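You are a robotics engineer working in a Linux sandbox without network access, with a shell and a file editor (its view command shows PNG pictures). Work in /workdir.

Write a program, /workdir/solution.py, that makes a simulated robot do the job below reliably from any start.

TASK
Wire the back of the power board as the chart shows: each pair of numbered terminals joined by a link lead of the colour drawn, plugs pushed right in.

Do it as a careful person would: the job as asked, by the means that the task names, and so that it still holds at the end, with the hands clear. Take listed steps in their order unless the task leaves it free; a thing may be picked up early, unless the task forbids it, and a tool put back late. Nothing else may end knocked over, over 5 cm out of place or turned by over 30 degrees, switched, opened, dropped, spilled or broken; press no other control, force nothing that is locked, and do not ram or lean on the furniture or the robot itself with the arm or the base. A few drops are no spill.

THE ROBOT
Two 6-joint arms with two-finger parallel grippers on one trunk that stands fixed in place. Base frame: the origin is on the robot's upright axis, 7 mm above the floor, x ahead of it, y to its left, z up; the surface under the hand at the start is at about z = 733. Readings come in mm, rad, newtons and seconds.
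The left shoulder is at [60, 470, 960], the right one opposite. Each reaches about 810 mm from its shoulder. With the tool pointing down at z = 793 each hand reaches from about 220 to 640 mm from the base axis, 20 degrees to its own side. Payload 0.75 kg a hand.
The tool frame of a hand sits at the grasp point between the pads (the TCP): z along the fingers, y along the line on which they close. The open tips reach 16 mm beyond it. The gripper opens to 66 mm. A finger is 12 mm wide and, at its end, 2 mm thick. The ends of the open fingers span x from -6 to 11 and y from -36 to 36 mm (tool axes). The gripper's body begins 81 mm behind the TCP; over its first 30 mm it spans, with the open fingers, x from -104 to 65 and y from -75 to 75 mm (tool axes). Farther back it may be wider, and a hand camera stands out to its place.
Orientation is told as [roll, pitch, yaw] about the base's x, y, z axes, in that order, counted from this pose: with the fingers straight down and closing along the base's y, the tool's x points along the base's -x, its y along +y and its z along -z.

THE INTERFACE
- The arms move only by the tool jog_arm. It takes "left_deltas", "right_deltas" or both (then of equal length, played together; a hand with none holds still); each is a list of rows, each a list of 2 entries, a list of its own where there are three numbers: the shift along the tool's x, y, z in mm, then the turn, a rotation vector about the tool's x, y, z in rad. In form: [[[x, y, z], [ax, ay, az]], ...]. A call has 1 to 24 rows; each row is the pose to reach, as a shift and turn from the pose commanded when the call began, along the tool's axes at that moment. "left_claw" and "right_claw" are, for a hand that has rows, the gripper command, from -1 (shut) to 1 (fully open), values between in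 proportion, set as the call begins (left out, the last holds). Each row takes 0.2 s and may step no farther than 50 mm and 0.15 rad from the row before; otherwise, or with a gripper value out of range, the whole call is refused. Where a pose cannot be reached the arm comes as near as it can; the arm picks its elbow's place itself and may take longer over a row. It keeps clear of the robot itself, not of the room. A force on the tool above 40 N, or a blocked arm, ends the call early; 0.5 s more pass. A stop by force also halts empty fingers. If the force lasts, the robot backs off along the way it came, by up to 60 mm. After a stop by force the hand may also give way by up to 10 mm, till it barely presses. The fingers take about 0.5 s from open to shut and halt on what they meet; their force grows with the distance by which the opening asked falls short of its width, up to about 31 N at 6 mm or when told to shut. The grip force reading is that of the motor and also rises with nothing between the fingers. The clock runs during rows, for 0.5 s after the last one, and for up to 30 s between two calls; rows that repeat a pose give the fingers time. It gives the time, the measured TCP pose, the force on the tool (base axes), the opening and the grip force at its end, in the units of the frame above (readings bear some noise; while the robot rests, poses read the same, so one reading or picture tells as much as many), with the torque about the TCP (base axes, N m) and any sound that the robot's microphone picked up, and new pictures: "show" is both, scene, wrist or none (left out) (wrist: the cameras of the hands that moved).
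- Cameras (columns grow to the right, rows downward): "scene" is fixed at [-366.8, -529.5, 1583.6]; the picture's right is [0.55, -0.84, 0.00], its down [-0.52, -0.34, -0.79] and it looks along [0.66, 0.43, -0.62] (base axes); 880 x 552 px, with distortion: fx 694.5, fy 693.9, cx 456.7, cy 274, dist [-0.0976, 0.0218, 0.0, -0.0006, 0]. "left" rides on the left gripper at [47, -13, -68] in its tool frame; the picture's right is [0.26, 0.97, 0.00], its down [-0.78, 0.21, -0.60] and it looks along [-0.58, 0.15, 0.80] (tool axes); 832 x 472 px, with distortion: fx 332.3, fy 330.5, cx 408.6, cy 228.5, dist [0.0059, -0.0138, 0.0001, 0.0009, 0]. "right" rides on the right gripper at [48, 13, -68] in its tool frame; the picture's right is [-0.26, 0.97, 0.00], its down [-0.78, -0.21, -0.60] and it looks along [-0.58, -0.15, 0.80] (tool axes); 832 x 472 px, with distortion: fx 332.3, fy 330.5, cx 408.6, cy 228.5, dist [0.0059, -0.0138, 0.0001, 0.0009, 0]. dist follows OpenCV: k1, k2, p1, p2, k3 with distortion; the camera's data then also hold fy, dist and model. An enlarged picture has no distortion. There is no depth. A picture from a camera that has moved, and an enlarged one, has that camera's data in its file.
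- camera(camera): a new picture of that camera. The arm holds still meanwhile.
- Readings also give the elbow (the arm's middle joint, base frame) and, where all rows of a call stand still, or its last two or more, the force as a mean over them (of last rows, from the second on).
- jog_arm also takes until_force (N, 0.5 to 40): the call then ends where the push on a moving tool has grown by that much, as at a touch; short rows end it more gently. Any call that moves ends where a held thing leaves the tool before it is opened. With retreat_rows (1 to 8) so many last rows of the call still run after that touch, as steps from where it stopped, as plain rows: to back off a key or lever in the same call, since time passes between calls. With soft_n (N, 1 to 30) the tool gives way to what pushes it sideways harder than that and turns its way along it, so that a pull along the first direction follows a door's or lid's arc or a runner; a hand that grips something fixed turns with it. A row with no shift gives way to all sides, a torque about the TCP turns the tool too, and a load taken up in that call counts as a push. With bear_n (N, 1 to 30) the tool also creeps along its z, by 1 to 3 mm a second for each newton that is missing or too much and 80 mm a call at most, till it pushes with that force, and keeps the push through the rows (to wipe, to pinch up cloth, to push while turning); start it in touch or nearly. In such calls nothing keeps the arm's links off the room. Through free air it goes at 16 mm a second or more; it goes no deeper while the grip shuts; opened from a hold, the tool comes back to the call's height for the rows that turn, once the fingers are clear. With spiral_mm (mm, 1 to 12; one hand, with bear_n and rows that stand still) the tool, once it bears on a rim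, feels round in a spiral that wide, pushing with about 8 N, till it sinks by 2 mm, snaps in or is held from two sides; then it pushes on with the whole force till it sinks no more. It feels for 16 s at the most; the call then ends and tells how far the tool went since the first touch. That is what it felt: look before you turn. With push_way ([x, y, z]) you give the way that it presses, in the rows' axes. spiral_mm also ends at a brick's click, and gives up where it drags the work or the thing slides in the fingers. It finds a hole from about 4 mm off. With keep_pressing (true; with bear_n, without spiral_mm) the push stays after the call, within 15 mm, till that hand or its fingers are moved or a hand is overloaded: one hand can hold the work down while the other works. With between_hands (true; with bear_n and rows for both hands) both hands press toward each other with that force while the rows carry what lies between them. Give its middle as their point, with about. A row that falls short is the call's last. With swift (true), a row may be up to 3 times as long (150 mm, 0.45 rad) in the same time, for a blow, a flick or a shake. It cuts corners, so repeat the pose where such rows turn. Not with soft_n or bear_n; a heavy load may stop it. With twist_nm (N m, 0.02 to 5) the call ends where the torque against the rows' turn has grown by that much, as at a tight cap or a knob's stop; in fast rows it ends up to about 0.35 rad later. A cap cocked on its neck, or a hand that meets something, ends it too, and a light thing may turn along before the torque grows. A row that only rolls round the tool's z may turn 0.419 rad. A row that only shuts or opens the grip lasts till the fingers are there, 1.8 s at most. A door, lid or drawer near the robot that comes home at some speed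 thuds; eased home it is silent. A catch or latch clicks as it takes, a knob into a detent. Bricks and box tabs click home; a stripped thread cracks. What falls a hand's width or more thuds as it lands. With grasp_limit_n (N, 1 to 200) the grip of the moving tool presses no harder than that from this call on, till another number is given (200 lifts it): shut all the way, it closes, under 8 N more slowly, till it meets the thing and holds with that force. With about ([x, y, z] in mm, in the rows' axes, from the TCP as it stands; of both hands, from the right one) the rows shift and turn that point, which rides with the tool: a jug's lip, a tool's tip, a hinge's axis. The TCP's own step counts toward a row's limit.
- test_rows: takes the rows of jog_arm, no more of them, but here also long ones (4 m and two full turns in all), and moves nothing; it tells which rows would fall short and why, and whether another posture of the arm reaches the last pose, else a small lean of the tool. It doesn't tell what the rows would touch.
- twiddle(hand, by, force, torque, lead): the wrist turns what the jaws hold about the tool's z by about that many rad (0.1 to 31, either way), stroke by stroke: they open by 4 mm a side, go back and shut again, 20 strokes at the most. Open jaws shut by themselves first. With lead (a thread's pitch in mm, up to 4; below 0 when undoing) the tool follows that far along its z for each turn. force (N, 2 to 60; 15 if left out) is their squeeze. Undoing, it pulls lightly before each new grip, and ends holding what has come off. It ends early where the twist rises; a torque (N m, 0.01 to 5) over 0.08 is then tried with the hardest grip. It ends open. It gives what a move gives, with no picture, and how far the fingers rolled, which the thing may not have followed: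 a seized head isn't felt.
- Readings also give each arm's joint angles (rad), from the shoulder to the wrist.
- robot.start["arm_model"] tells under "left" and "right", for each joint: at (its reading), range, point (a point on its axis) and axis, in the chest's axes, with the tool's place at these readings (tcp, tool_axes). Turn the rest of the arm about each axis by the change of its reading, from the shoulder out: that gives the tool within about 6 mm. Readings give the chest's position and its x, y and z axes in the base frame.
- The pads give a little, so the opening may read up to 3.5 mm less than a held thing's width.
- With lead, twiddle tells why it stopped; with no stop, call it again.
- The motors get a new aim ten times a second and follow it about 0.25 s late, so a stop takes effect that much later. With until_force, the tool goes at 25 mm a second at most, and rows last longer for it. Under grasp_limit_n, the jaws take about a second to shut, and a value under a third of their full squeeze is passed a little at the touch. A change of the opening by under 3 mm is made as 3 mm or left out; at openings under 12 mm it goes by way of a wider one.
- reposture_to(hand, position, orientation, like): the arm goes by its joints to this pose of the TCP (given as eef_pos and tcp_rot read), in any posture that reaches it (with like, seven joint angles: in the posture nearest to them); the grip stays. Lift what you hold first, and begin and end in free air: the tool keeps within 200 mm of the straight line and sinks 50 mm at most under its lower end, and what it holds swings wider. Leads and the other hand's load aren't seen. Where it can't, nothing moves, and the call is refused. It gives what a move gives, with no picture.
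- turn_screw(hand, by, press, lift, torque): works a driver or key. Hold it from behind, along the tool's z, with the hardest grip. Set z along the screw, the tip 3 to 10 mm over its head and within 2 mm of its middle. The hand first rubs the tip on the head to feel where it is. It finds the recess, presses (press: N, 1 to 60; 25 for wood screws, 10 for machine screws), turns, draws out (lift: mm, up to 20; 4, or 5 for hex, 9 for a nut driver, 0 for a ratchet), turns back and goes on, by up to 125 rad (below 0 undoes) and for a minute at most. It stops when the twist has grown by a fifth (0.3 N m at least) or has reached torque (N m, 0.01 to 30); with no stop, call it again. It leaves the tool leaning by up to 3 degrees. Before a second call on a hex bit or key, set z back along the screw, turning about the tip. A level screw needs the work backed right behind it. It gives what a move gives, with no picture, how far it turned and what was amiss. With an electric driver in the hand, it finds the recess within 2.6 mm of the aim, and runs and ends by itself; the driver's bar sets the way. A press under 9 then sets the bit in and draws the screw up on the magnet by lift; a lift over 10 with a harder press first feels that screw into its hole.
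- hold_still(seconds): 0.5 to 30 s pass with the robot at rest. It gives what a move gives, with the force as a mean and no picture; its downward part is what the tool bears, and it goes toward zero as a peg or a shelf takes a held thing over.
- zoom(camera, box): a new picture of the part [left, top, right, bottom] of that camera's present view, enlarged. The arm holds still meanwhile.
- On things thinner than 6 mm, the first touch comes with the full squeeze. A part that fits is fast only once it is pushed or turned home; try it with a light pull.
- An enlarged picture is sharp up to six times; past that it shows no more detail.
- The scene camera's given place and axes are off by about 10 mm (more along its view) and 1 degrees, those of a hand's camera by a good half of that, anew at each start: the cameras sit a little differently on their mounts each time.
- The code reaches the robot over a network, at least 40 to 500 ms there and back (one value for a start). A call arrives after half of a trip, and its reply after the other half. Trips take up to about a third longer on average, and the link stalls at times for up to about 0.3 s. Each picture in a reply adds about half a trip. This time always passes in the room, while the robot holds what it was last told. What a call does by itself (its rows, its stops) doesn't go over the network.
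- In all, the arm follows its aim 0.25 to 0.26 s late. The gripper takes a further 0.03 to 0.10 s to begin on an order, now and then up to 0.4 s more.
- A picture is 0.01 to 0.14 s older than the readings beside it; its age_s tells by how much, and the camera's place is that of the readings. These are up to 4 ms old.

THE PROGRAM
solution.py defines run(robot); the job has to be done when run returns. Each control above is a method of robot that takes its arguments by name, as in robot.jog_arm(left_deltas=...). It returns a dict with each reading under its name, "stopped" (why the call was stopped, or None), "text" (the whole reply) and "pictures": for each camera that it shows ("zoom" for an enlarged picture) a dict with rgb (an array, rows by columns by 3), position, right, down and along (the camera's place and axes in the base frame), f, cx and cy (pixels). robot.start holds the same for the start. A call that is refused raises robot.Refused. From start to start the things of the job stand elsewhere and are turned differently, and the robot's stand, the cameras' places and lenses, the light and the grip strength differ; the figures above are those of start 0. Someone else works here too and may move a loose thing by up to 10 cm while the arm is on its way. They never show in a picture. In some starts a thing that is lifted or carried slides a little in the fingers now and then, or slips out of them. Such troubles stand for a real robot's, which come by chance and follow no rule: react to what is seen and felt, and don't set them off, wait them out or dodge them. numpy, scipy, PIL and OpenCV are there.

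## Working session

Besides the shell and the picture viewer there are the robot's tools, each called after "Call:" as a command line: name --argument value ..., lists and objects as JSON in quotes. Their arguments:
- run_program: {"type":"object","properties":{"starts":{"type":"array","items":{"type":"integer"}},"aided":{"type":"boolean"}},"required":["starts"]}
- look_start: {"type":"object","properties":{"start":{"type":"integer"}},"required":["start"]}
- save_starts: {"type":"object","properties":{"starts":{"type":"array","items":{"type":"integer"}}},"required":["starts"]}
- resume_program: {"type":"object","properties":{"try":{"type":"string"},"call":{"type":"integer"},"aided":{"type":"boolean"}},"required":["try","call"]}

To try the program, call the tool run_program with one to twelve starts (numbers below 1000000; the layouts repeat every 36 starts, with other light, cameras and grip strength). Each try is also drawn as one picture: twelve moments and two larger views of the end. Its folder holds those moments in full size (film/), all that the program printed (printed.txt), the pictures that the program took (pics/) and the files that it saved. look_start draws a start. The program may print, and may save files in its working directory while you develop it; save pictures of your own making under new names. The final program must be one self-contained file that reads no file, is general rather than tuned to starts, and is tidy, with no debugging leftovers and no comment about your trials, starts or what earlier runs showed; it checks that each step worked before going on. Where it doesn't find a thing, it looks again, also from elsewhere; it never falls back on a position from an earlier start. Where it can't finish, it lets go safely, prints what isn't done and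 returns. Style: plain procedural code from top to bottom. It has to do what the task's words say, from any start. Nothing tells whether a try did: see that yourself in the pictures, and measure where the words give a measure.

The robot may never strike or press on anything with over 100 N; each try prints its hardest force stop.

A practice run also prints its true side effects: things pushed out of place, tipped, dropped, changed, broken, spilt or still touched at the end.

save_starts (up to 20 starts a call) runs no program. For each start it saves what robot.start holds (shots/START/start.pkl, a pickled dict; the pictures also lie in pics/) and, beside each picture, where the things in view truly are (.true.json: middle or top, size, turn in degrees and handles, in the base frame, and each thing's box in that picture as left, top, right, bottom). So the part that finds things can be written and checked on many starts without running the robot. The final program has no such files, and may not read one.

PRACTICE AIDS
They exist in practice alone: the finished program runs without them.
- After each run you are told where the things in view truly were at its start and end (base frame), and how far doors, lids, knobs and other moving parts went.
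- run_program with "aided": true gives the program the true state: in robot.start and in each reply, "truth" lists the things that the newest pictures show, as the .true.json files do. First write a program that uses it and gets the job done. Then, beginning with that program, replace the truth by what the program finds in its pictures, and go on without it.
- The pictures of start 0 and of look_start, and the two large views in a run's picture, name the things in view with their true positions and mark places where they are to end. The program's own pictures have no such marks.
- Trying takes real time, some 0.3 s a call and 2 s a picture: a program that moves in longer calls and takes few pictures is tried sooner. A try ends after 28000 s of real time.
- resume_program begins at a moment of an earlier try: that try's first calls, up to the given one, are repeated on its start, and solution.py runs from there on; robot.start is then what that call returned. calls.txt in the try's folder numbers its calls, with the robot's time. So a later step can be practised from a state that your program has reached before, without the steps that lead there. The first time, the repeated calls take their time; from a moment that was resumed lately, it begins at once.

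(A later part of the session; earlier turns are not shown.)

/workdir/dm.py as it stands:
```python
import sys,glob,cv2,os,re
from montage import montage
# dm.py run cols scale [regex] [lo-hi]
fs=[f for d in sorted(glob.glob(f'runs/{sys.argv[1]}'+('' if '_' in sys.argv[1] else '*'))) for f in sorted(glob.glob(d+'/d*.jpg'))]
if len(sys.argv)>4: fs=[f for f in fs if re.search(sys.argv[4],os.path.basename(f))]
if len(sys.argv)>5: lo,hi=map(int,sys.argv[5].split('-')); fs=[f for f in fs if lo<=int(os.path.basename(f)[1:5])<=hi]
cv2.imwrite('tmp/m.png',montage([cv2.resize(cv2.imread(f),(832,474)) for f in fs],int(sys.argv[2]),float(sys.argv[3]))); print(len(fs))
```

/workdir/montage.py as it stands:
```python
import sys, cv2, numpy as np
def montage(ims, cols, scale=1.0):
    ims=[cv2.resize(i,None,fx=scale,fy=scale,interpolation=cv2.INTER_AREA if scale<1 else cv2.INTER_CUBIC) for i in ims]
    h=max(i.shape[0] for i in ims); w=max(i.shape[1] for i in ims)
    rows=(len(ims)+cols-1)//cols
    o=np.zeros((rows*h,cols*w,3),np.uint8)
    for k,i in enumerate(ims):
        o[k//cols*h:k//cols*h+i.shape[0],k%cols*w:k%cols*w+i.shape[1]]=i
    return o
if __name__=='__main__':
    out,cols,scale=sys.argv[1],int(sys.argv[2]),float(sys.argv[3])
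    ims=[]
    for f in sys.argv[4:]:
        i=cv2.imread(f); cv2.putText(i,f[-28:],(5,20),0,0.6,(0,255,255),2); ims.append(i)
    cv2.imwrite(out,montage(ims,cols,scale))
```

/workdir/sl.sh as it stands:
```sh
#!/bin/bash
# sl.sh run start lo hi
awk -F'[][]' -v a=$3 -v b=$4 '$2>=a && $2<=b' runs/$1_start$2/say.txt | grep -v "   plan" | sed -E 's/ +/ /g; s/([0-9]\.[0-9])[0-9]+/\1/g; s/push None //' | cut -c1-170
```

View /workdir/tmp/m.png

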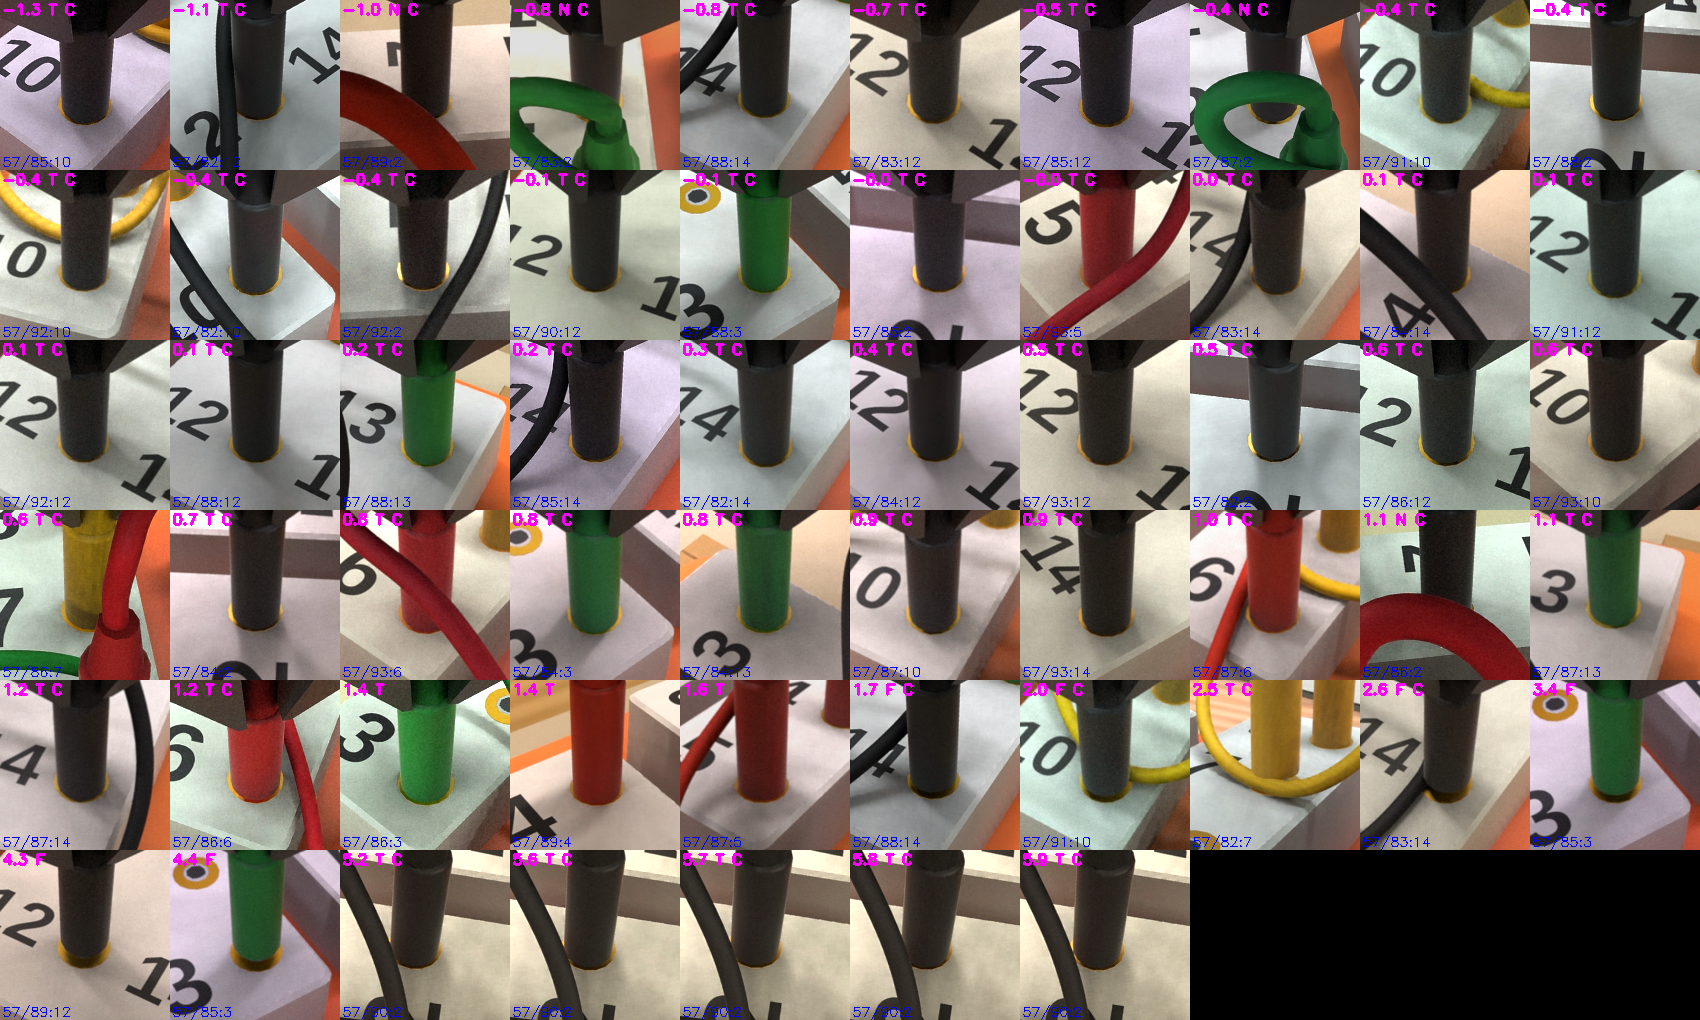

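```bash
cd /workdir && cat runs/057_start90/printed.txt | head -40; ./sl.sh 057 90 1020 1300 | grep -v " at \[" | cut -c1-130; cat dev/e24.py dev/full.py
```

```text
[1078] Socket 13: a plug's tail could not be taken
[1088] revisit 13
[1117] Socket 13: a green plug lies where it cannot be taken
[1136] Socket 13: a green plug lies where it cannot be taken
[1159] tow
[1168] Socket 13: a green plug lies where it cannot be taken
[1214] Socket 13: a plug was not where it had been seen
[1244] Socket 13: a plug was not where it had been seen
[1284] Socket 13: a plug was not where it had been seen
[1329] Socket 13: a plug was not where it had been seen
[1378] sweep [0.91 0.42]
[1611] Socket 14: the pin did not go in
[1756] Socket 14: the pin did not go in
[1910] Socket 14: the pin did not go in
[1961] tow
[2125] Socket 14: a plug would not stay upright
Traceback (most recent call last):
  File "solution.py", line 2099, in run
    _run(Spy(robot))
    ~~~~^^^^^^^^^^^^
  File "solution.py", line 1914, in run
    wire(leads[-1])
    ~~~~^^^^^^^^^^^
  File "solution.py", line 2011, in g
    r=f(*a,**k)
  File "solution.py", line 1882, in wire
    fit_plug(lead, number)
    ~~~~~~~~^^^^^^^^^^^^^^
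  File "solution.py", line 2011, in g
    r=f(*a,**k)
  File "solution.py", line 1840, in fit_plug
    seat(hand, number, *insert(hand, held, number, 18 if trailing else 50))
                        ~~~~~~^^^^^^^^^^^^^^^^^^^^^^^^^^^^^^^^^^^^^^^^^^^^
  File "solution.py", line 2011, in g
    r=f(*a,**k)
  File "solution.py", line 1482, in insert
    landed = feel_in(hand, tip, R, ring)
  File "solution.py", line 2011, in g
    r=f(*a,**k)
  File "solution.py", line 1428, in feel_in
[1023] picked True w 8.0
[1025] held angle 91 y 0.3 out 16.6 tip [33.0 -0.0 12.7] s62 w 8.0 world y-50 t90 
[1025] swivel to 13 ()
[1036] held angle 27 y -0.1 out 19.3 tip [14.8 -0.4 41.7 ] s47 w 7.8 world y-67 t17 
[1041] held angle 14 y -3.1 out 25.0 tip [12.4 -1.5 48.1] s48 w 7.8 world y-65 t14 
[1044] held angle 14 y -3.2 out 26.2 tip [11.8 -1.8 49.5] s45 w 7.8 world y-132 t0 
[1044] ring 13 [ 0.4 -0.1 0. ]
[1058] LANDED [ 2.2 1.4 -4.9 ]
[1060] held angle 20 y -2.9 out 24.2 tip [15.2 -1.6 46.4] s37 w 7.6 world y-239 t5 
[1078] !! Socket 13: a plug's tail could not be taken
[1082] back [-0. -0. -0.] 0.2 0.2
[1088] !! revisit 13
[1092] standing 13 None
[1092] ring 13 [ 0.8 -0.4 0. ]
[1092] === FIT green 13 right
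[1096] confirm green [ 21.0 -123.1 7.7] [-0.4 -0.5 -0.7] s28 t41 moved [-62.7 27.5 39.4] 
[1097] confirm green [ 18.0 -122.2 8.8] [-0.6 -0.4 -0.6] s23 t50 moved [-104.4 29.5 40.4] 
[1098] confirm green [ 19.7 -122.2 8.9] [-0.4 -0.5 -0.7] s27 t40 moved [-46.6 32.9 40.5] 
[1099] confirm green [ 20.2 -122.5 8.5] [-0.4 -0.5 -0.7] s29 t41 moved [-49.3 35.2 40.1] 
[1100] confirm NONE green [ 42. 89. -35.] 0.4
[1101] confirm NONE green [ 56. -124. -35.] 0.4
[1102] confirm NONE green [ 68. 159. -35.] 0.4
[1102] survey right green [-134. 80. -35.] [([21, -123], 0.2)]
[1106] confirm green [ 20.0 -122.6 8.4] [-0.4 -0.5 -0.7] s57 t40 moved [-52.9 20.9 40.1] 
[1107] confirm NONE green [ 125. -141. -35.] 0.8
[1108] confirm green [ 142.2 -143.6 -35.2] [ 0.9 -0.1 -0. ] s23 t90 moved [ 1.2 -2.2 -0.6 ] 
[1109] confirm NONE green [ 72. -146. -35.] 0.6
[1110] confirm NONE green [ 51. -111. -35.] 0.4
[1111] confirm NONE green [ 58. -140. -35.] 0.4
[1111] survey right green [-120. 80. -35.] [([20, -123], 0.5), ([142, -144], 0.2)]
[1111] chosen [ 20. -123. 8.] right
[1117] inspect green [ 18.5 -121.4 10.8] [-0.4 -0.4 -0.7] s53 t38 moved [-1.3 1.1 2.2] 
[1117] !! Socket 13: a green plug lies where it cannot be taken
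[1120] back [-0. 0. 0.] 0.3 0.3
[1124] === FIT green 13 right
[1128] confirm green [ 14.8 -124.1 9.6 ] [-0.6 -0.5 -0.5] s38 t59 moved [-15.9 2.1 41.1] 
[1129] confirm green [ 18.7 -121.6 9.7 ] [-0.4 -0.4 -0.7] s47 t40 moved [-47.2 -17.4 41.2] 
[1130] confirm green [ 26.3 -109.9 33.3] [0.0 0.3 0.9] s24 t162 moved [-8.9 16.9 63.2] 
[1130] survey right green [ 25. -116. -35.] [([15, -124], 0.3)]
[1130] chosen [ 15. -124. 10.] right
[1136] inspect green [ 19.0 -121.3 10.2] [-0.4 -0.4 -0.7] s54 t39 moved [3.9 2.5 0.6 ] 
[1136] !! Socket 13: a green plug lies where it cannot be taken
[1139] back [-0. -0. -0.] 0.4 0.4
[1143] === FIT green 13 right
[1147] confirm green [ 14.6 -123.6 12.5] [-0.1 -0.3 -0.9] s36 t22 moved [-17.0 2. 43.8] 
[1148] confirm green [ 14.6 -124.3 9.4] [-0.6 -0.5 -0.5] s34 t59 moved [-51. -19.7 41.0] 
[1149] confirm green [ 14.4 -124.3 9.8] [-0.6 -0.5 -0.5] s37 t59 moved [-20.5 4.1 41.3] 
[1150] confirm green [ 27.3 -109.9 31.7 ] [0.1 0.3 0.9] s27 t157 moved [ -1.9 -15.3 61.7] 
[1150] survey right green [ 23. -117. -35.] [([15, -124], 0.3), ([15, -124], 0.3)]
[1154] confirm green [ 19.4 -122.0 8.8] [-0.4 -0.4 -0.7] s44 t41 moved [-18.3 7.7 40.4] 
[1155] confirm green [ 19.0 -121.9 9.5] [-0.4 -0.4 -0.7] s42 t40 moved [-18.9 6.8 41.1] 
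[1156] confirm green [ 19. -121.9 9.7] [-0.4 -0.4 -0.7] s46 t40 moved [-54.6 -7.8 41.2] 
[1157] confirm green [ 18.7 -121.8 10.0] [-0.4 -0.4 -0.7] s41 t40 moved [-22.1 11.1 41.5] 
[1158] confirm green [ 29.9 -133.8 -14.6 ] [ 0.3 -0.4 -0.8] s27 t35 moved [ -0.7 -52.4 18.6] 
[1159] confirm green [ 42.5 -121.0 -12.3] [-0.0 -0.4 -0.9] s37 t24 moved [-60.3 -18.3 20.7] 
[1159] survey right green [ 0. -80. -35.] [([19, -122], 0.4), ([30, -134], 0.2), ([43, -121], 0.3)]
[1159] chosen [ 19. -122. 9.] right
[1159] !! tow
[1168] cords {'red': 0, 'yellow': 640, 'black': 0, 'green': 0}
[1168] !! Socket 13: a green plug lies where it cannot be taken
[1171] back [-0. -0. -0.] 0.1 0.1
[1175] === FIT green 13 right
[1179] confirm green [ -15.8 -111.7 11.1 ] [-0.9 0.3 0.2] s22 t104 moved [-36.6 29.6 42.5] 
[1180] confirm green [ -15.7 -111.7 11.1] [-0.9 0.3 0.2] s24 t105 moved [-32.7 26.2 42.6 ] 
[1181] confirm NONE green [ 70. 159. -35.] 0.4
[1182] confirm NONE green [ 49. 102. -35.] 0.3
[1182] survey right green [-125. 81. -35.] [([-16, -112], 0.2)]
[1186] confirm green [ 96.3 -135.2 -48.8] [ 0.6 -0.3 -0.6] s37 t47 moved [ 78.0 -2.8 -13.2] 
[1187] confirm green [ -27.3 -111.2 7.3 ] [-0.8 -0.1 -0.5] s36 t54 moved [-37.8 19.9 39.0] 
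[1188] confirm green [ -27.2 -111.4 6.8] [-0.8 -0.1 -0.5] s43 t57 moved [-26.7 24.7 38.5] 
[1189] confirm NONE green [ 27. 72. -35.] 0.3
[1189] survey right green [-120. 80. -35.] [([96, -135], 0.3), ([-27, -111], 0.3)]
[1194] confirm NONE green [ 12. -184. -35.] 0.6
[1195] confirm NONE green [ 2. -22. -35.] 0.3
[1195] survey left green [ -0. 80. -35.] []
[1200] confirm NONE green [ 65. -95. -35.] 0.5
[1201] confirm NONE green [ 24. -108. -35.] 0.4
[1202] confirm NONE green [ 48. 150. -35.] 0.3
[1202] survey right green [-120. -80. -35.] []
[1202] chosen [ -27. -111. 7.] right
[1208] inspect green [ -26.7 -111.2 7.1] [-0.8 -0.0 -0.4] s28 t64 moved [ 0.5 -0.0 -0.1] 
[1208] confirm NONE green [ -17. -110. 15.] 0.3
[1214] inspect NONE green [ -15. -111. 13.] 0.2
[1214] confirm green [ -4.7 -111.9 11.0] [ 0.5 -0.1 -0.8] s31 t34 moved [20.5 -0.6 3.6] 
[1214] !! Socket 13: a plug was not where it had been seen
[1217] back [0. 0. 0.] 0.1 0.1
[1221] === FIT green 13 right
[1225] confirm green [ -16.1 -111.6 11.2] [-0.9 0.3 0.2] s24 t104 moved [-37.3 30.1 42.6] 
[1226] confirm green [ -15.8 -111.7 10.8] [-0.9 0.3 0.2] s22 t104 moved [-29.9 23.1 42.3] 
[1227] confirm NONE green [ 70. 159. -35.] 0.4
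[1228] confirm NONE green [ 44. 87. -35.] 0.3
[1228] survey right green [-125. 81. -35.] [([-16, -112], 0.2)]
[1232] confirm green [ -26.8 -111.4 7.1] [-0.8 -0.1 -0.5] s45 t54 moved [-39.0 20.2 38.8] 
[1232] survey right green [-120. 80. -35.] [([-27, -111], 0.4)]
[1232] chosen [ -27. -111. 7.] right
[1238] inspect green [ -27.6 -111.5 8.0] [-0.9 -0.0 -0.4] s29 t65 moved [-0.7 -0.1 0.8] 
[1238] confirm NONE green [ -16. -110. 15.] 0.4
[1244] inspect NONE green [ -16. -111. 14.] 0.2
[1244] confirm NONE green [ -16. -111. 14.] 0.2
[1244] !! Socket 13: a plug was not where it had been seen
[1247] back [-0. 0. 0.] 0.3 0.3
[1251] === FIT green 13 right
[1255] confirm NONE green [ 15. -109. -35.] 0.7
[1256] confirm NONE green [ 15. -109. -35.] 0.7
[1257] confirm NONE green [ -1. -112. -35.] 0.5
[1258] confirm NONE green [ 5. -97. -35.] 0.3
[1259] confirm NONE green [ 38. -10. -35.] 0.3
[1260] confirm NONE green [ 30. 38. -35.] 0.3
[1260] survey right green [ -16. -110. -35.] []
[1264] confirm green [ 9.9 -113.6 6.1] [ 0.9 -0.1 -0.3] s22 t68 moved [13.1 1.1 37.9] 
[1265] confirm NONE green [ 3. -107. -35.] 0.3
[1265] survey right green [ 0. -80. -35.] [([10, -114], 0.2)]
[1269] confirm NONE green [ 65. -95. -35.] 0.5
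[1270] confirm NONE green [ 25. -108. -35.] 0.5
[1270] survey right green [-120. -80. -35.] []
[1270] chosen [ 10. -114. 6.] right
[1277] inspect green [ -28.1 -111.3 6.8] [-0.9 -0.0 -0.4] s31 t64 moved [-35.4 2.0 0.7] 
[1277] confirm green [ -28.0 -111.3 6.8] [-0.9 -0.0 -0.4] s37 t64 moved [-35.3 1.9 0.7 ] 
[1284] inspect NONE green [ -16. -110. 13.] 0.3
[1284] confirm green [ -5.5 -112.2 11.5] [ 0.5 -0.2 -0.8] s24 t33 moved [21.0 -0.7 4.3] 
[1284] !! Socket 13: a plug was not where it had been seen
[1287] back [ 0. -0. 0.] 0.1 0.1
[1291] === FIT green 13 right
[1295] confirm NONE green [ 17. -109. -35.] 0.7
[1296] confirm NONE green [ -5. -108. -35.] 0.5
[1297] confirm NONE green [ 34. -23. -35.] 0.3
[1298] confirm NONE green [ 29. -89. -35.] 0.3
[1298] survey right green [ -16. -110. -35.] []
def run(robot):
    restore(robot); hooks(); W.mishaps=23
    try: wire(SimpleNamespace(colour='yellow',long=False,ends=[(9,'right'),(8,'right')],place=from_board([-125,-31,-35])))
    except Trouble: pass
    finish()
_run=run
def run(robot):
    hooks()
    try:
        _run(Spy(robot))
        final_truth()
    except Exception: traceback.print_exc(file=__import__('sys').stdout)
    finish()
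```

```bash
cd /workdir && cat src/g_pick.py src/f_room.py
```

```text
# ---------------------------------------------------------------- finding and picking up plugs

def look_at(hand, point, reach):
    """An enlarged picture of what lies within reach of a point."""
    own = SimpleNamespace(K=W.lens[hand])
    own.C, own.R = camera_pose(hand, *pose(hand))
    half = np.clip(own.K[0, 0] * reach / ((point - own.C) @ own.R[:, 2]), 40, 200)
    size = half * np.array(W.frame) / W.frame[1]
    centre = np.clip(project(own, point), size, W.frame - size)
    return look(hand, np.r_[centre - size, centre + size])


def survey(hand, spot):
    """A picture from above a spot."""
    spot = np.r_[spot[:2], min(ground(spot), level(MAT)) + RADIUS]
    camera = camera_pose(hand, np.zeros(3), np.eye(3))[0]
    take_turn(hand)
    travel(hand, *reach_out(hand, spot, camera + 270 * unit(FINGERTIP - camera), -0.25), level(90), width=66)
    view = look(hand)
    view.spot = spot
    return view


def is_fitted(plug):
    """Whether a sighting is of a plug that already stands in a socket."""
    sight = unit(middle(plug) - plug.view.C)
    return any(np.linalg.norm(np.cross(socket_at(n) + BODY / 2 * UP - plug.view.C, sight)) < 9
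               for n, colour in W.fitted.items() if colour == plug.colour)


def check_loose(plug):
    """Pulling at a plug that stands in a socket would lift the board."""
    offsets = np.linalg.norm((from_board(SOCKETS) - plug.base)[:, :2], axis=1)
    if offsets.min() < 6 and plug.axis[2] < -0.9:
        W.fitted.setdefault(int(offsets.argmin()) + 1, plug.colour)
        raise Trouble("a plug that seemed loose stands in a socket")


def recognise(views, guess):
    """The loose plug that enlarged pictures show near a guess, or None."""
    guesses = [other for other in find_plugs(views[-1], guess.colour, middle(guess), 45) if not is_fitted(other)]
    guesses.sort(key=lambda other: np.linalg.norm(middle(other) - middle(guess)) / 40 - other.score)
    best = None
    for other in guesses[:1] + [guess] + guesses[1:2]:
        plug = resting_plug(views, other)
        if plug.score > (best.score if best else 0.22) and not is_fitted(plug):
            best = plug
        if best and best.score > SURE:
            break
    return best


def loose_plugs(view, colour, count, doubt):
    """Plugs in a survey picture, confirmed in enlarged ones till so many are sure; `doubt` rates their places."""
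    def promise(guess):
        x, y, _ = to_board(middle(guess))
        shadowed = colour == "black" and abs(x) < 75 and abs(y - 7) < 175
        return guess.score - 0.2 * shadowed - (x < TABLE_EDGE) - doubt(middle(guess))

    guesses = [guess for guess in find_plugs(view, colour, view.spot, 250)
               if promise(guess) > 0.2 and ground(guess.base) < level(1) and not is_fitted(guess)]
    plugs = []
    for guess in sorted(guesses, key=promise, reverse=True)[:7]:
        plug = recognise([look_at(view.hand, middle(guess), 42)], guess)
        if plug and doubt(middle(plug)) < 1 and all(off_plug(other, middle(plug)) > 6 for other in plugs):
            plugs.append(plug)
        if sum(plug.score > SURE for plug in plugs) == count:
            break
    return plugs


def clutter(plug):
    """Points, a millimetre apart, of the cords and other plugs near a plug; unlike shadows they have sharp edges."""
    view, corner = plug.view, middle(plug) - [45, 45, 0]
    points = corner + np.mgrid[:90, :90, :1].T[0]
    own = plug.base + W.board[4] * np.linspace(-BODY - TAIL, PIN - RADIUS, 30)[:, None] * plug.axis
    away = np.linalg.norm(points[:, :, None] - on_level(view, project(view, own), corner[2]), axis=3).min(2)
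    light = np.log(cv2.GaussianBlur(view.rgb.astype(np.float32), (0, 0), 1.5) + 12)
    slope = np.hypot(*np.gradient(light, axis=(0, 1))).max(2) * view.K[0, 0] / np.linalg.norm(plug.base - view.C)
    slope = top_view(view, corner, away.shape, 1.0, cv2.dilate(slope, disc(5)))
    sharp = cv2.dilate(np.uint8((slope > 0.35) & (away > RADIUS + 2.8)), disc(7)) > 0
    covered = np.zeros(away.shape, bool)
    for colour in COLOURS:
        top = np.nan_to_num(top_view(view, corner, away.shape, 1.0, tint(view, colour)))
        covered |= (cv2.morphologyEx(top, cv2.MORPH_TOPHAT, disc(31)) > 0.3) & (top > 0.55)
    return points[covered & sharp & (away > RADIUS + 1)]


def neighbours(plug):
    """Points along the tops of other plugs that lie right beside a plug; a finger must not come down on these."""
    view, points, out = plug.view, [np.empty((0, 3))], W.board[4] * np.arange(-BODY, PIN, 2)[:, None]
    for colour in COLOURS:
        for guess in find_plugs(view, colour, middle(plug), 35):
            if guess.score > 0.5 and 7 < off_plug(plug, middle(guess)) < 22 and not is_fitted(guess):
                other = resting_plug([view], guess)
                line = on_level(view, project(view, other.base + out * other.axis), middle(plug)[2])
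                if other.score > 0.25 and np.median(off_plug(plug, line)) > 7:
                    points.append(line + RADIUS * (out <= 0) * UP)
    return np.concatenate(points)


def hindrance(fixed, loose, p, R, width):
    """The cost of a grasp that comes too near to fixed points or gets loose ones between the fingers."""
    x, y, _ = ((loose - p) @ R).T
    caught = np.sum((x > -5) & (x < 11) & (np.abs(y) < width / 2 + 3))
    return min(caught / 12, 6) + 3 * max(2 - clearance(fixed, p, R, width), 0)


def plan_grasp(hand, plug):
    """The best way to take a plug: by the rear of its body, from above, with the pin toward the camera.

    Where there is no room for that, any hold will do to lay it elsewhere first.
    """
    yaw, dip = np.arctan2(-plug.axis[1], -plug.axis[0]), np.arcsin(-plug.axis[2])
    floor = max(min(middle(plug)[2], level(MAT + 2)) - 1, middle(plug)[2] - 7, ground(middle(plug)) + 1)
    fixed, loose = np.concatenate([obstacles(middle(plug), floor), neighbours(plug)]), clutter(plug)
    ways = sorted((abs(tilt) + 2 * abs(skew) + 3 * abs(roll) + 3 * (flip or tilt - dip > 0.2), flip, skew, tilt, roll)
                  for flip in (0, 1) for skew in (0, -0.3, 0.3, -0.6, 0.6) for roll in (0, -0.17, 0.17)
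                  for tilt in (0, -0.15, 0.08, 0.16, -0.3, 0.3, -0.45, 0.45, 0.6, 0.75))
    best = SimpleNamespace(cost=HOPELESS)
    for effort, flip, skew, tilt, roll in ways:
        R = attitude(yaw + np.pi * flip + skew, tilt, roll)
        for along, dislike in ((-17, 0), (-13, 0.3), (-20, 0.4), (-9, 1.5), (-4, 3.2), (8, 3.5), (11, 4.5)):
            point, usable = plug.base + W.board[4] * along * plug.axis, not flip and tilt - dip <= 0.2 and along < -5
            dislike += 0 if usable else min(2 * W.stagings, 6)
            if effort + dislike >= best.cost or not reaches(hand, point - R @ GRIP, R):
                continue
            for room, offset, risk in ((20, 0, 0), (18, 2, 0.3), (18, -2, 0.3), (14 if along < 0 else 10, 0, 0.5)):
                p, width = point - R @ (GRIP + [0, offset, 0]), room + 18 * abs(R[:, 1] @ plug.axis)
                cost = effort + dislike + risk + hindrance(fixed, loose, p, R, width)
                if cost < best.cost:
                    best = SimpleNamespace(cost=cost, p=p, R=R, width=width, usable=usable)
    return best


def inspect(hand, plug, grasp):
    """A plug's pose from two pictures taken close by, or from the last alone if they disagree; and whether they do."""
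    p, R = lifted(hand, grasp.p - 55 * grasp.R[:, 2], grasp.R, level(20))
    fixed = obstacles(p, level(-10))
    aside = max((lifted(hand, p + 42 * side * R[:, 1], R, p[2] + 20)[0] for side in (1, -1)),
                key=lambda at: clearance(fixed, at, R, 40) + 300 * min(joint_margin(hand, inverse(hand, at, R)), 0.05))
    travel(hand, aside, R, level(80), width=grasp.width + 14)
    first = look_at(hand, middle(plug), 42)
    move(hand, p, R)
    last = look_at(hand, middle(plug), 42)
    joint = recognise([first, last], plug)
    alone = recognise([last], plug) if joint is None or joint.score < 0.5 else None
    if alone and alone.score > max(SURE, joint.score + 0.2 if joint else 0):
        return alone, True
    if joint is None:
        raise Trouble("a plug was not where it had been seen")
    return joint, False


def pick(hand, plug):
    """Take hold of a plug; tells whether it is held so that it can be swivelled."""
    take_turn(hand)
    grasp = plan_grasp(hand, plug)
    for _ in range(3):
        if grasp.cost >= HOPELESS:
            raise Trouble("a %s plug lies where it cannot be taken" % plug.colour)
        plug, doubtful = inspect(hand, plug, grasp)
        check_loose(plug)
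        before, grasp = grasp, plan_grasp(hand, plug)
        if grasp.cost < HOPELESS and np.linalg.norm(grasp.p - before.p) < 25 and np.sum(grasp.R * before.R) > 2.75:
            break
    else:
        raise Trouble("a plug's place stayed unclear")
    move(hand, grasp.p - 16 * grasp.R[:, 2], grasp.R, step=15, width=grasp.width, grasp_limit_n=200)
    settle(hand, grasp.p - 15 * grasp.R[:, 2], grasp.R, 1.4, 2)
    again = recognise([look_at(hand, middle(plug), 36)], plug) if doubtful else None
    if again and again.score > SURE and again.axis @ plug.axis > 0.95 and np.linalg.norm(again.base - plug.base) < 15:
        grasp.p += (again.base - plug.base) * [1, 1, 0]
        settle(hand, grasp.p - 15 * grasp.R[:, 2], grasp.R, 1.4, 2)
    move(hand, grasp.p - 5 * grasp.R[:, 2], grasp.R, step=4, push=0 * UP)
    if pressing(hand) > 16:
        raise Trouble("a finger came down on something beside a plug")
    lying = (grasp.p + grasp.R @ FINGERTIP)[2] < ground(middle(plug)) + 2.5
    for depth in (-1, 1, 3, 5) if lying else (-1, 1):
        move(hand, grasp.p - depth * UP, grasp.R, step=4, push=0 * UP)
        if (pose(hand)[0] - grasp.p)[2] + depth > 2.2 or pressing(hand) > 9:
            break
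    relax(hand)
    grip(hand, 0)
    check_hold(hand)
    move(hand, *lifted(hand, *pose(hand), grasp.p[2] + 45), step=12)
    check_hold(hand)
    return grasp.usable and 7.2 < opening(hand) / W.board[4] < 9.6


def check_hold(hand):
    if opening(hand) < 1.2:
        raise Trouble("the %s hand lost its plug" % hand)


def see_held(hand, colour):
    check_hold(hand)
    p, R = pose(hand)
    return held_plug(look_at(hand, p + R @ (GRIP + [12, 0, 10]), 28), colour)


def lane_spot(hand, y, x=-125.0):
    """The place on the mat in front of the board, nearest to a y on the board, that a hand reaches from above."""
    while distance(hand, from_board([x, y, MAT])) > 570 and y * SIDE[hand] < 300:
        y += 10 * SIDE[hand]
    return from_board([x, y, MAT + RADIUS])


def trail_down(hand, spot, toward):
    """Lift a whole short lead and lower it so that its other plug comes to lie at a spot."""
    way, hanging = unit((toward - spot) * [1, 1, 0]), GRIP - [45, 0, 0]
    p, R = reach_out(hand, spot - 25 * way + 280 * W.board[4] * UP, hanging)
    travel(hand, p, R, p[2])
    check_hold(hand)
    for ahead, height in ((-25, 240), (10, 205), (30, 150)):
        move(hand, *reach_out(hand, spot + ahead * way + height * W.board[4] * UP, hanging), step=10)
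        check_hold(hand)


def put_down(hand, spot):
    """Lay the held plug on the mat, holding it so loosely that it can turn when its pin touches."""
    p, R = reach_out(hand, spot + 4 * UP, GRIP)
    travel(hand, p + 42 * UP + 20 * R[:, 0] * [1, 1, 0], R, crossing_level(hand, p, 70))
    check_hold(hand)
    grip(hand, 0, 7)
    move(hand, p, R, step=6, push=0 * UP)
    grip(hand, 24)
    move(hand, *lifted(hand, *pose(hand), level(20)), step=15)


def find_cords(hand, around):
    """By colour, the points near a place that pictures from three sides all show as cord."""
    points = around + np.mgrid[-60:61:1.5, -60:61:1.5, -20:70:2].T
    free = points[..., 2] > ground(points.reshape(-1, 3)).reshape(points.shape[:3])
    found = {colour: free.copy() for colour in COLOURS}
    p, R = reach_out(hand, np.r_[around[:2], level(70)], FINGERTIP + [35, 0, 0], -0.2)
    for aside in ([0, -45, 0], [-35, 0, 0], [0, 45, 0]):
        travel(hand, *lifted(hand, p + R @ aside, R, level(95)), level(95), width=66)
        view = look_at(hand, around, 70)
        millimetre = view.K[0, 0] / np.linalg.norm(around - view.C)
        pixels = project(view, points).reshape(len(points), -1, 2)
        for colour in COLOURS:
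            thin = cv2.morphologyEx(np.nan_to_num(tint(view, colour)), cv2.MORPH_TOPHAT, disc(int(6 * millimetre) | 1))
            shown = cv2.dilate(np.float32((thin > 0.35) & (tint(view, colour) > 0.6)), disc(int(2 * millimetre) | 1))
            found[colour] &= sample(shown, pixels).reshape(free.shape) > 0.5
    pieces = {colour: ndimage.label(found[colour])[0] for colour in COLOURS}
    return {colour: points[found[colour] & (np.bincount(piece.ravel())[piece] > 250)]
            for colour, piece in pieces.items()}


def tow(hand, plug, spot):
    """Lift a plug that the fingers cannot get at by its cord and lay it at a spot; the next look tells if it came."""
    take_turn(hand)
    tail, plans = plug.base - W.board[4] * (BODY + TAIL) * plug.axis, []
    cords = find_cords(hand, tail - 30 * plug.axis)
    cord, others = cords.pop(plug.colour), np.concatenate(list(cords.values()))
    behind = cord[(off_plug(plug, cord) > 10) & (off_plug(plug, cord) < 90) & ((cord - tail) @ plug.axis < 0)]
    for point in behind[::len(behind) // 60 + 1]:
        piece = cord[np.linalg.norm((cord - point) * [1, 1, 0.5], axis=1) < 8]
        point, (thin, long), ways = piece.mean(0), *np.linalg.eigh(np.cov(piece[:, :2].T, bias=True))
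        way = ways[:, 1] * np.sign(ways[:, 1] @ (point - tail)[:2])
        point[2] = max(point[2] - 2, ground(point) + 4)
        fixed = obstacles(point, max(point[2] - 2, ground(point) + 1))
        for flip, tilt in itertools.product((0, 1), (0, -0.3, 0.3, 0.6)):
            R = attitude(np.arctan2(way[1], way[0]) + np.pi * flip, tilt)
            if long > max(2.5 * thin, 9) and reaches(hand, point - R @ GRIP, R):
                cost = 2 * flip + abs(tilt) + np.linalg.norm(point - tail) / 25
                plans.append((cost + hindrance(fixed, others, point - R @ GRIP, R, 14), point - R @ GRIP, R, flip))
    cost, p, R, flip = min(plans + [(HOPELESS, None, None, 0)], key=lambda plan: plan[0])
    if cost >= HOPELESS:
        raise Trouble("a %s plug lies where it cannot be taken" % plug.colour)
    travel(hand, p - 30 * R[:, 2], R, level(80), width=14, grasp_limit_n=200)
    settle(hand, p - 20 * R[:, 2], R, 1.4, 2)
    move(hand, p, R, step=4, push=0 * UP)
    grip(hand, 0)
    outward = np.sign(to_board(tail)[0]) * heading(W.board[3])
    if not (rise(hand, p[2] + 40, (tail + 30 * outward - p) * [1, 1, 0] + 40 * UP) and rise(hand, level(110))):
        grip(hand, 24)
        raise Trouble("a cord would not come free")
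    length = np.linalg.norm(p + R @ GRIP - tail) + PIN + BODY + TAIL
    travel(hand, *reach_out(hand, spot + (length + 15) * UP, GRIP), level(110))
    move(hand, *reach_out(hand, spot + (-0.3 if flip else 0.45) * length * heading(W.board[3]) + 45 * UP, GRIP), step=8)
    withdraw(hand)


# ---------------------------------------------------------------- room for the hand

def level(z):
    return W.board[2] + W.board[4] * z


def ground(points):
    """Height of whatever stands fixed under the points: table, board, chart or the robot's own base plate."""
    x, y, _ = to_board(points).T
    top = np.where(np.abs(y) < 300, np.maximum(TABLE + 2.5 * (x - 150), TABLE), TABLE)
    for x0, x1, y0, y1, z in BOXES:
        top = np.where((x > x0) & (x < x1) & (y > y0) & (y < y1), z, top)
    return np.where(points[..., 0] < 180, 833, level(top))


def obstacles(around, floor):
    """Points on all that rises above a floor near a place, with the fitted plugs but for one at that very place."""
    grids = [np.mgrid[-reach:reach:pitch, -reach:reach:pitch, 0:1].reshape(3, -1).T
             for reach, pitch in ((48, 2.5), (170, 10))]
    points = np.concatenate(grids) + around
    points[:, 2] = ground(points)
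    upright = np.array([radius * heading(k * np.pi / 4) + z * UP for k in range(8)
                        for z, radius in ((8, 5), (14, 5), (20, 5), (26, 5), (31, 3), (36, 2.5))])
    plugs = [socket_at(n) + W.board[4] * upright for n in W.fitted if np.linalg.norm(socket_at(n) - around) > 7]
    return np.concatenate([points[points[:, 2] > floor]] + plugs)


def socket_at(number):
    return from_board(SOCKETS[number - 1])


def clearance(points, p, R, width):
    """How far the points keep from the fingers, the gripper's rails and its cameras."""
    x, y, z = ((points - p) @ R).T
    y, back = np.abs(y), FINGERTIP[2] - z
    fingers = [-back, 0.91 * (-1.7 - 0.45 * back - x), 0.98 * (x - 8.5 - 0.215 * back),
               0.92 * (y - width / 2 - 1.7 - 0.44 * back), back - 90]
    rails = [y - 80, -40 - x, x - 25, 86 - back, back - 120]
    cameras = [y - 35, -122 - x, x - 65, np.where(x > 0, 94, 104) - back]
    return np.min([np.max(fingers, 0), np.max(rails, 0) - 3, np.max(cameras, 0) - 3], initial=50)


def bearing(hand, point):
    offset = point - shoulder(hand)
    return np.arctan2(offset[1], offset[0])


def distance(hand, point):
    return np.linalg.norm((point - shoulder(hand))[:2])


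def nearest_hand(point):
    return min(HANDS, key=lambda hand: distance(hand, point))


def reaches(hand, p, R):
    return joint_margin(hand, inverse(hand, p, R)) > 0


def reach_out(hand, point, carried, least_tilt=0.0):
    """The most upright pose that brings a point riding with the tool to a place."""
    for tilt in np.arange(least_tilt, 1.2, 0.05):
        for skew in (0, 0.5, -0.5):
            R = attitude(bearing(hand, point) + skew, tilt)
            if reaches(hand, point - R @ carried, R):
                return point - R @ carried, R
    raise Trouble("a place is beyond the %s arm's reach" % hand)


def crossing_level(hand, goal, least):
    """The level at which to carry a plug to a place: above the standing cords, if the way leads over the board."""
    x, y, _ = to_board(np.linspace(pose(hand)[0], goal, 20)).T
    return level(140 if W.fitted and np.any((np.abs(x) < 50) & (np.abs(y) < 140)) else least)


def take_turn(hand):
    """Only one arm works at a time."""
    other = OTHER[hand]
    if np.linalg.norm(pose(other)[0] - parking(other)) > 30:
        travel(other, parking(other), attitude(0), level(110))
```

```bash
cd /workdir && ./sl.sh 057 90 1023 1092; python3 dm.py 057_start90 3 0.7 "." 1025-1117
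```

```text
[1023] at [-121.8 73.5 -12.1] miss [-0.0 -0.4 -0.5 ] F [0.8, 1.7, -3.4] w 8.0
[1023] picked True w 8.0
[1025] held angle 91 y 0.3 out 16.6 tip [33.0 -0.0 12.7] s62 w 8.0 world y-50 t90 
[1025] swivel to 13 ()
[1027] at [-97.5 -85.9 -18.0] miss [0.5 0.9 0.1 ] F [-3.6, -1.8, 1.9] w 8.0
[1028] at [-75.8 -85.0 -30.2] miss [-1.1 0.7 -0.5] F [-5.0, -1.8, 2.8] w 8.0
[1029] at [-73.5 -85.5 -37.3] miss [-1.1 -0.3 -0.0] F [-5.0, -2.2, 3.3] w 8.0
[1031] at [ -68.2 -115.6 -30. ] miss [-5.3 6.9 0.7] push [0. 0. 0.] F [1.5, 3.2, -2.7] w 8.7
[1033] at [ -69.3 -111.8 -30.0] miss [-0.4 1.2 0.0] push [0. 0. 0.] F [-2.7, -2.2, 2.5] w 7.8
[1034] at [ -97.2 -114.2 13.1] miss [-0.1 1.5 0.2] F [4.7, 2.9, -3.8] w 7.8
[1036] held angle 27 y -0.1 out 19.3 tip [14.8 -0.4 41.7 ] s47 w 7.8 world y-67 t17 
[1037] at [ -75.3 -119.2 53.5] miss [-1.6 0.6 -1.1] F [-1.5, -0.4, -2.6] w 7.8
[1038] at [ 21.2 -119.9 48.7 ] miss [ 0.0 -0.0 0.5] F [0.9, 1.2, 3.0] w 7.8
[1039] at [ 21.1 -119.6 21.2] miss [-0.0 0.2 1.0] F [1.4, 0.0, 2.1] w 7.8
[1041] held angle 14 y -3.1 out 25.0 tip [12.4 -1.5 48.1] s48 w 7.8 world y-65 t14 
[1042] at [ 18.4 -121.5 24.2 ] miss [-0.9 -0.8 -1.2] F [-6.8, -3.7, 0.6] w 7.8
[1044] held angle 14 y -3.2 out 26.2 tip [11.8 -1.8 49.5] s45 w 7.8 world y-132 t0 
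[1044] ring 13 [ 0.4 -0.1 0. ]
[1045] at [ 13.8 -123.5 24.2 ] miss [ 0.3 1.0 -0.4] F [7.3, 5.7, -1.5] w 7.8
[1046] at [ 14.2 -123.8 20.6] miss [0.7 0.7 1.0] F [1.6, 1.0, 2.3] w 7.8
[1047] at [ 13.9 -124.1 13.5] miss [0.4 0.4 0.9] push [0. 0. 0.] F [1.4, 2.0, 2.4] w 7.8
[1048] at [ 13.7 -124.4 10.9] miss [0.3 0.2 0.8] push [0. 0. 0.] F [1.2, 1.2, 2.2] w 7.8
[1049] at [ 13.5 -124.3 8.2] miss [0.1 0.3 0.6] push [0. 0. 0.] F [0.2, 0.6, 2.8] w 7.8
[1050] at [ 12.4 -125.2 12.6] miss [-1.1 -0.9 -0.9] push [0. 0. 0.] F [0.2, -0.2, -4.1] w 7.8
[1051] at [ 20.4 -119.8 12.0] miss [-1.7 0.1 -0.5] F [-6.8, -4.0, 0.0] w 7.8
[1052] at [ 21.8 -120.2 5.9] miss [-0.3 -0.1 -0.1] push [-0. -0. -1.5] F [-0.2, 0.1, 4.0] w 7.8
[1053] at [ 23.1 -119.4 5.6] miss [1.4 0.7 2.1] push [-0. -0. -4.] F [0.8, 0.7, 11.3] w 7.8
[1054] at [ 24.4 -118.7 4.8] miss [2.6 1.4 1.7] push [-0. -0. -8.] F [5.2, 3.4, 14.3] w 7.6
[1055] at [ 24.5 -118.6 4.7] miss [2.7 1.5 2.4] push [ -0. -0. -12.] F [2.5, 1.5, 16.3] w 7.6
[1056] at [ 24.4 -118.7 4.8] miss [2.6 1.4 2.6] push [ -0. -0. -14.] F [3.1, 3.2, 17.3] w 7.6
[1057] at [ 24.3 -118.7 4.7] miss [2.6 1.4 2.4] push [ -0. -0. -16.] F [7.2, 3.7, 20.7] w 7.6
[1058] at [ 24.3 -118.6 4.7] miss [0. 0.1 0. ] push [0. 0. 0.] F [-0.3, -0.5, 2.6] w 7.6
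[1058] LANDED [ 2.2 1.4 -4.9 ]
[1060] held angle 20 y -2.9 out 24.2 tip [15.2 -1.6 46.4] s37 w 7.6 world y-239 t5 
[1062] at [ 22.1 -119.6 15.2] miss [ 0.1 -0.3 -0.3] F [7.8, 5.2, -3.7] w 14.6
[1065] at [ 21.0 -119.8 20.0] miss [-0.9 -0.6 -0.5] F [0.8, 0.3, -4.6] w 14.6
[1066] at [ 22.0 -118.3 21.5] miss [-0.0 0.9 0.9] F [-4.9, -2.3, 0.8] w 14.6
[1067] at [ 21.7 -119.2 20.9] miss [-0.3 -0.0 0.3] F [-2.5, -1.2, 1.4] w 14.6
[1070] at [ 30.4 -114.5 20.4 ] miss [-0.0 -0.6 -0.1] F [-6.9, -4.2, -0.3] w 15.0
[1073] at [ 28.2 -116.7 17.1] miss [ 1.9 -0.1 0.5] F [8.3, 4.8, -1.9] w 15.0
[1074] at [ 25.5 -116.1 16.7] miss [-0.7 0.4 0.1] F [5.8, 4.3, -2.0] w 15.0
[1077] at [ 22.9 -119.1 15.8] miss [ 0.1 -0.4 -0.7] F [8.7, 5.6, -1.8] w 15.0
[1078] !! Socket 13: a plug's tail could not be taken
[1082] back [-0. -0. -0.] 0.2 0.2
[1088] !! revisit 13
[1092] standing 13 None
[1092] ring 13 [ 0.8 -0.4 0. ]
[1092] === FIT green 13 right
23
```

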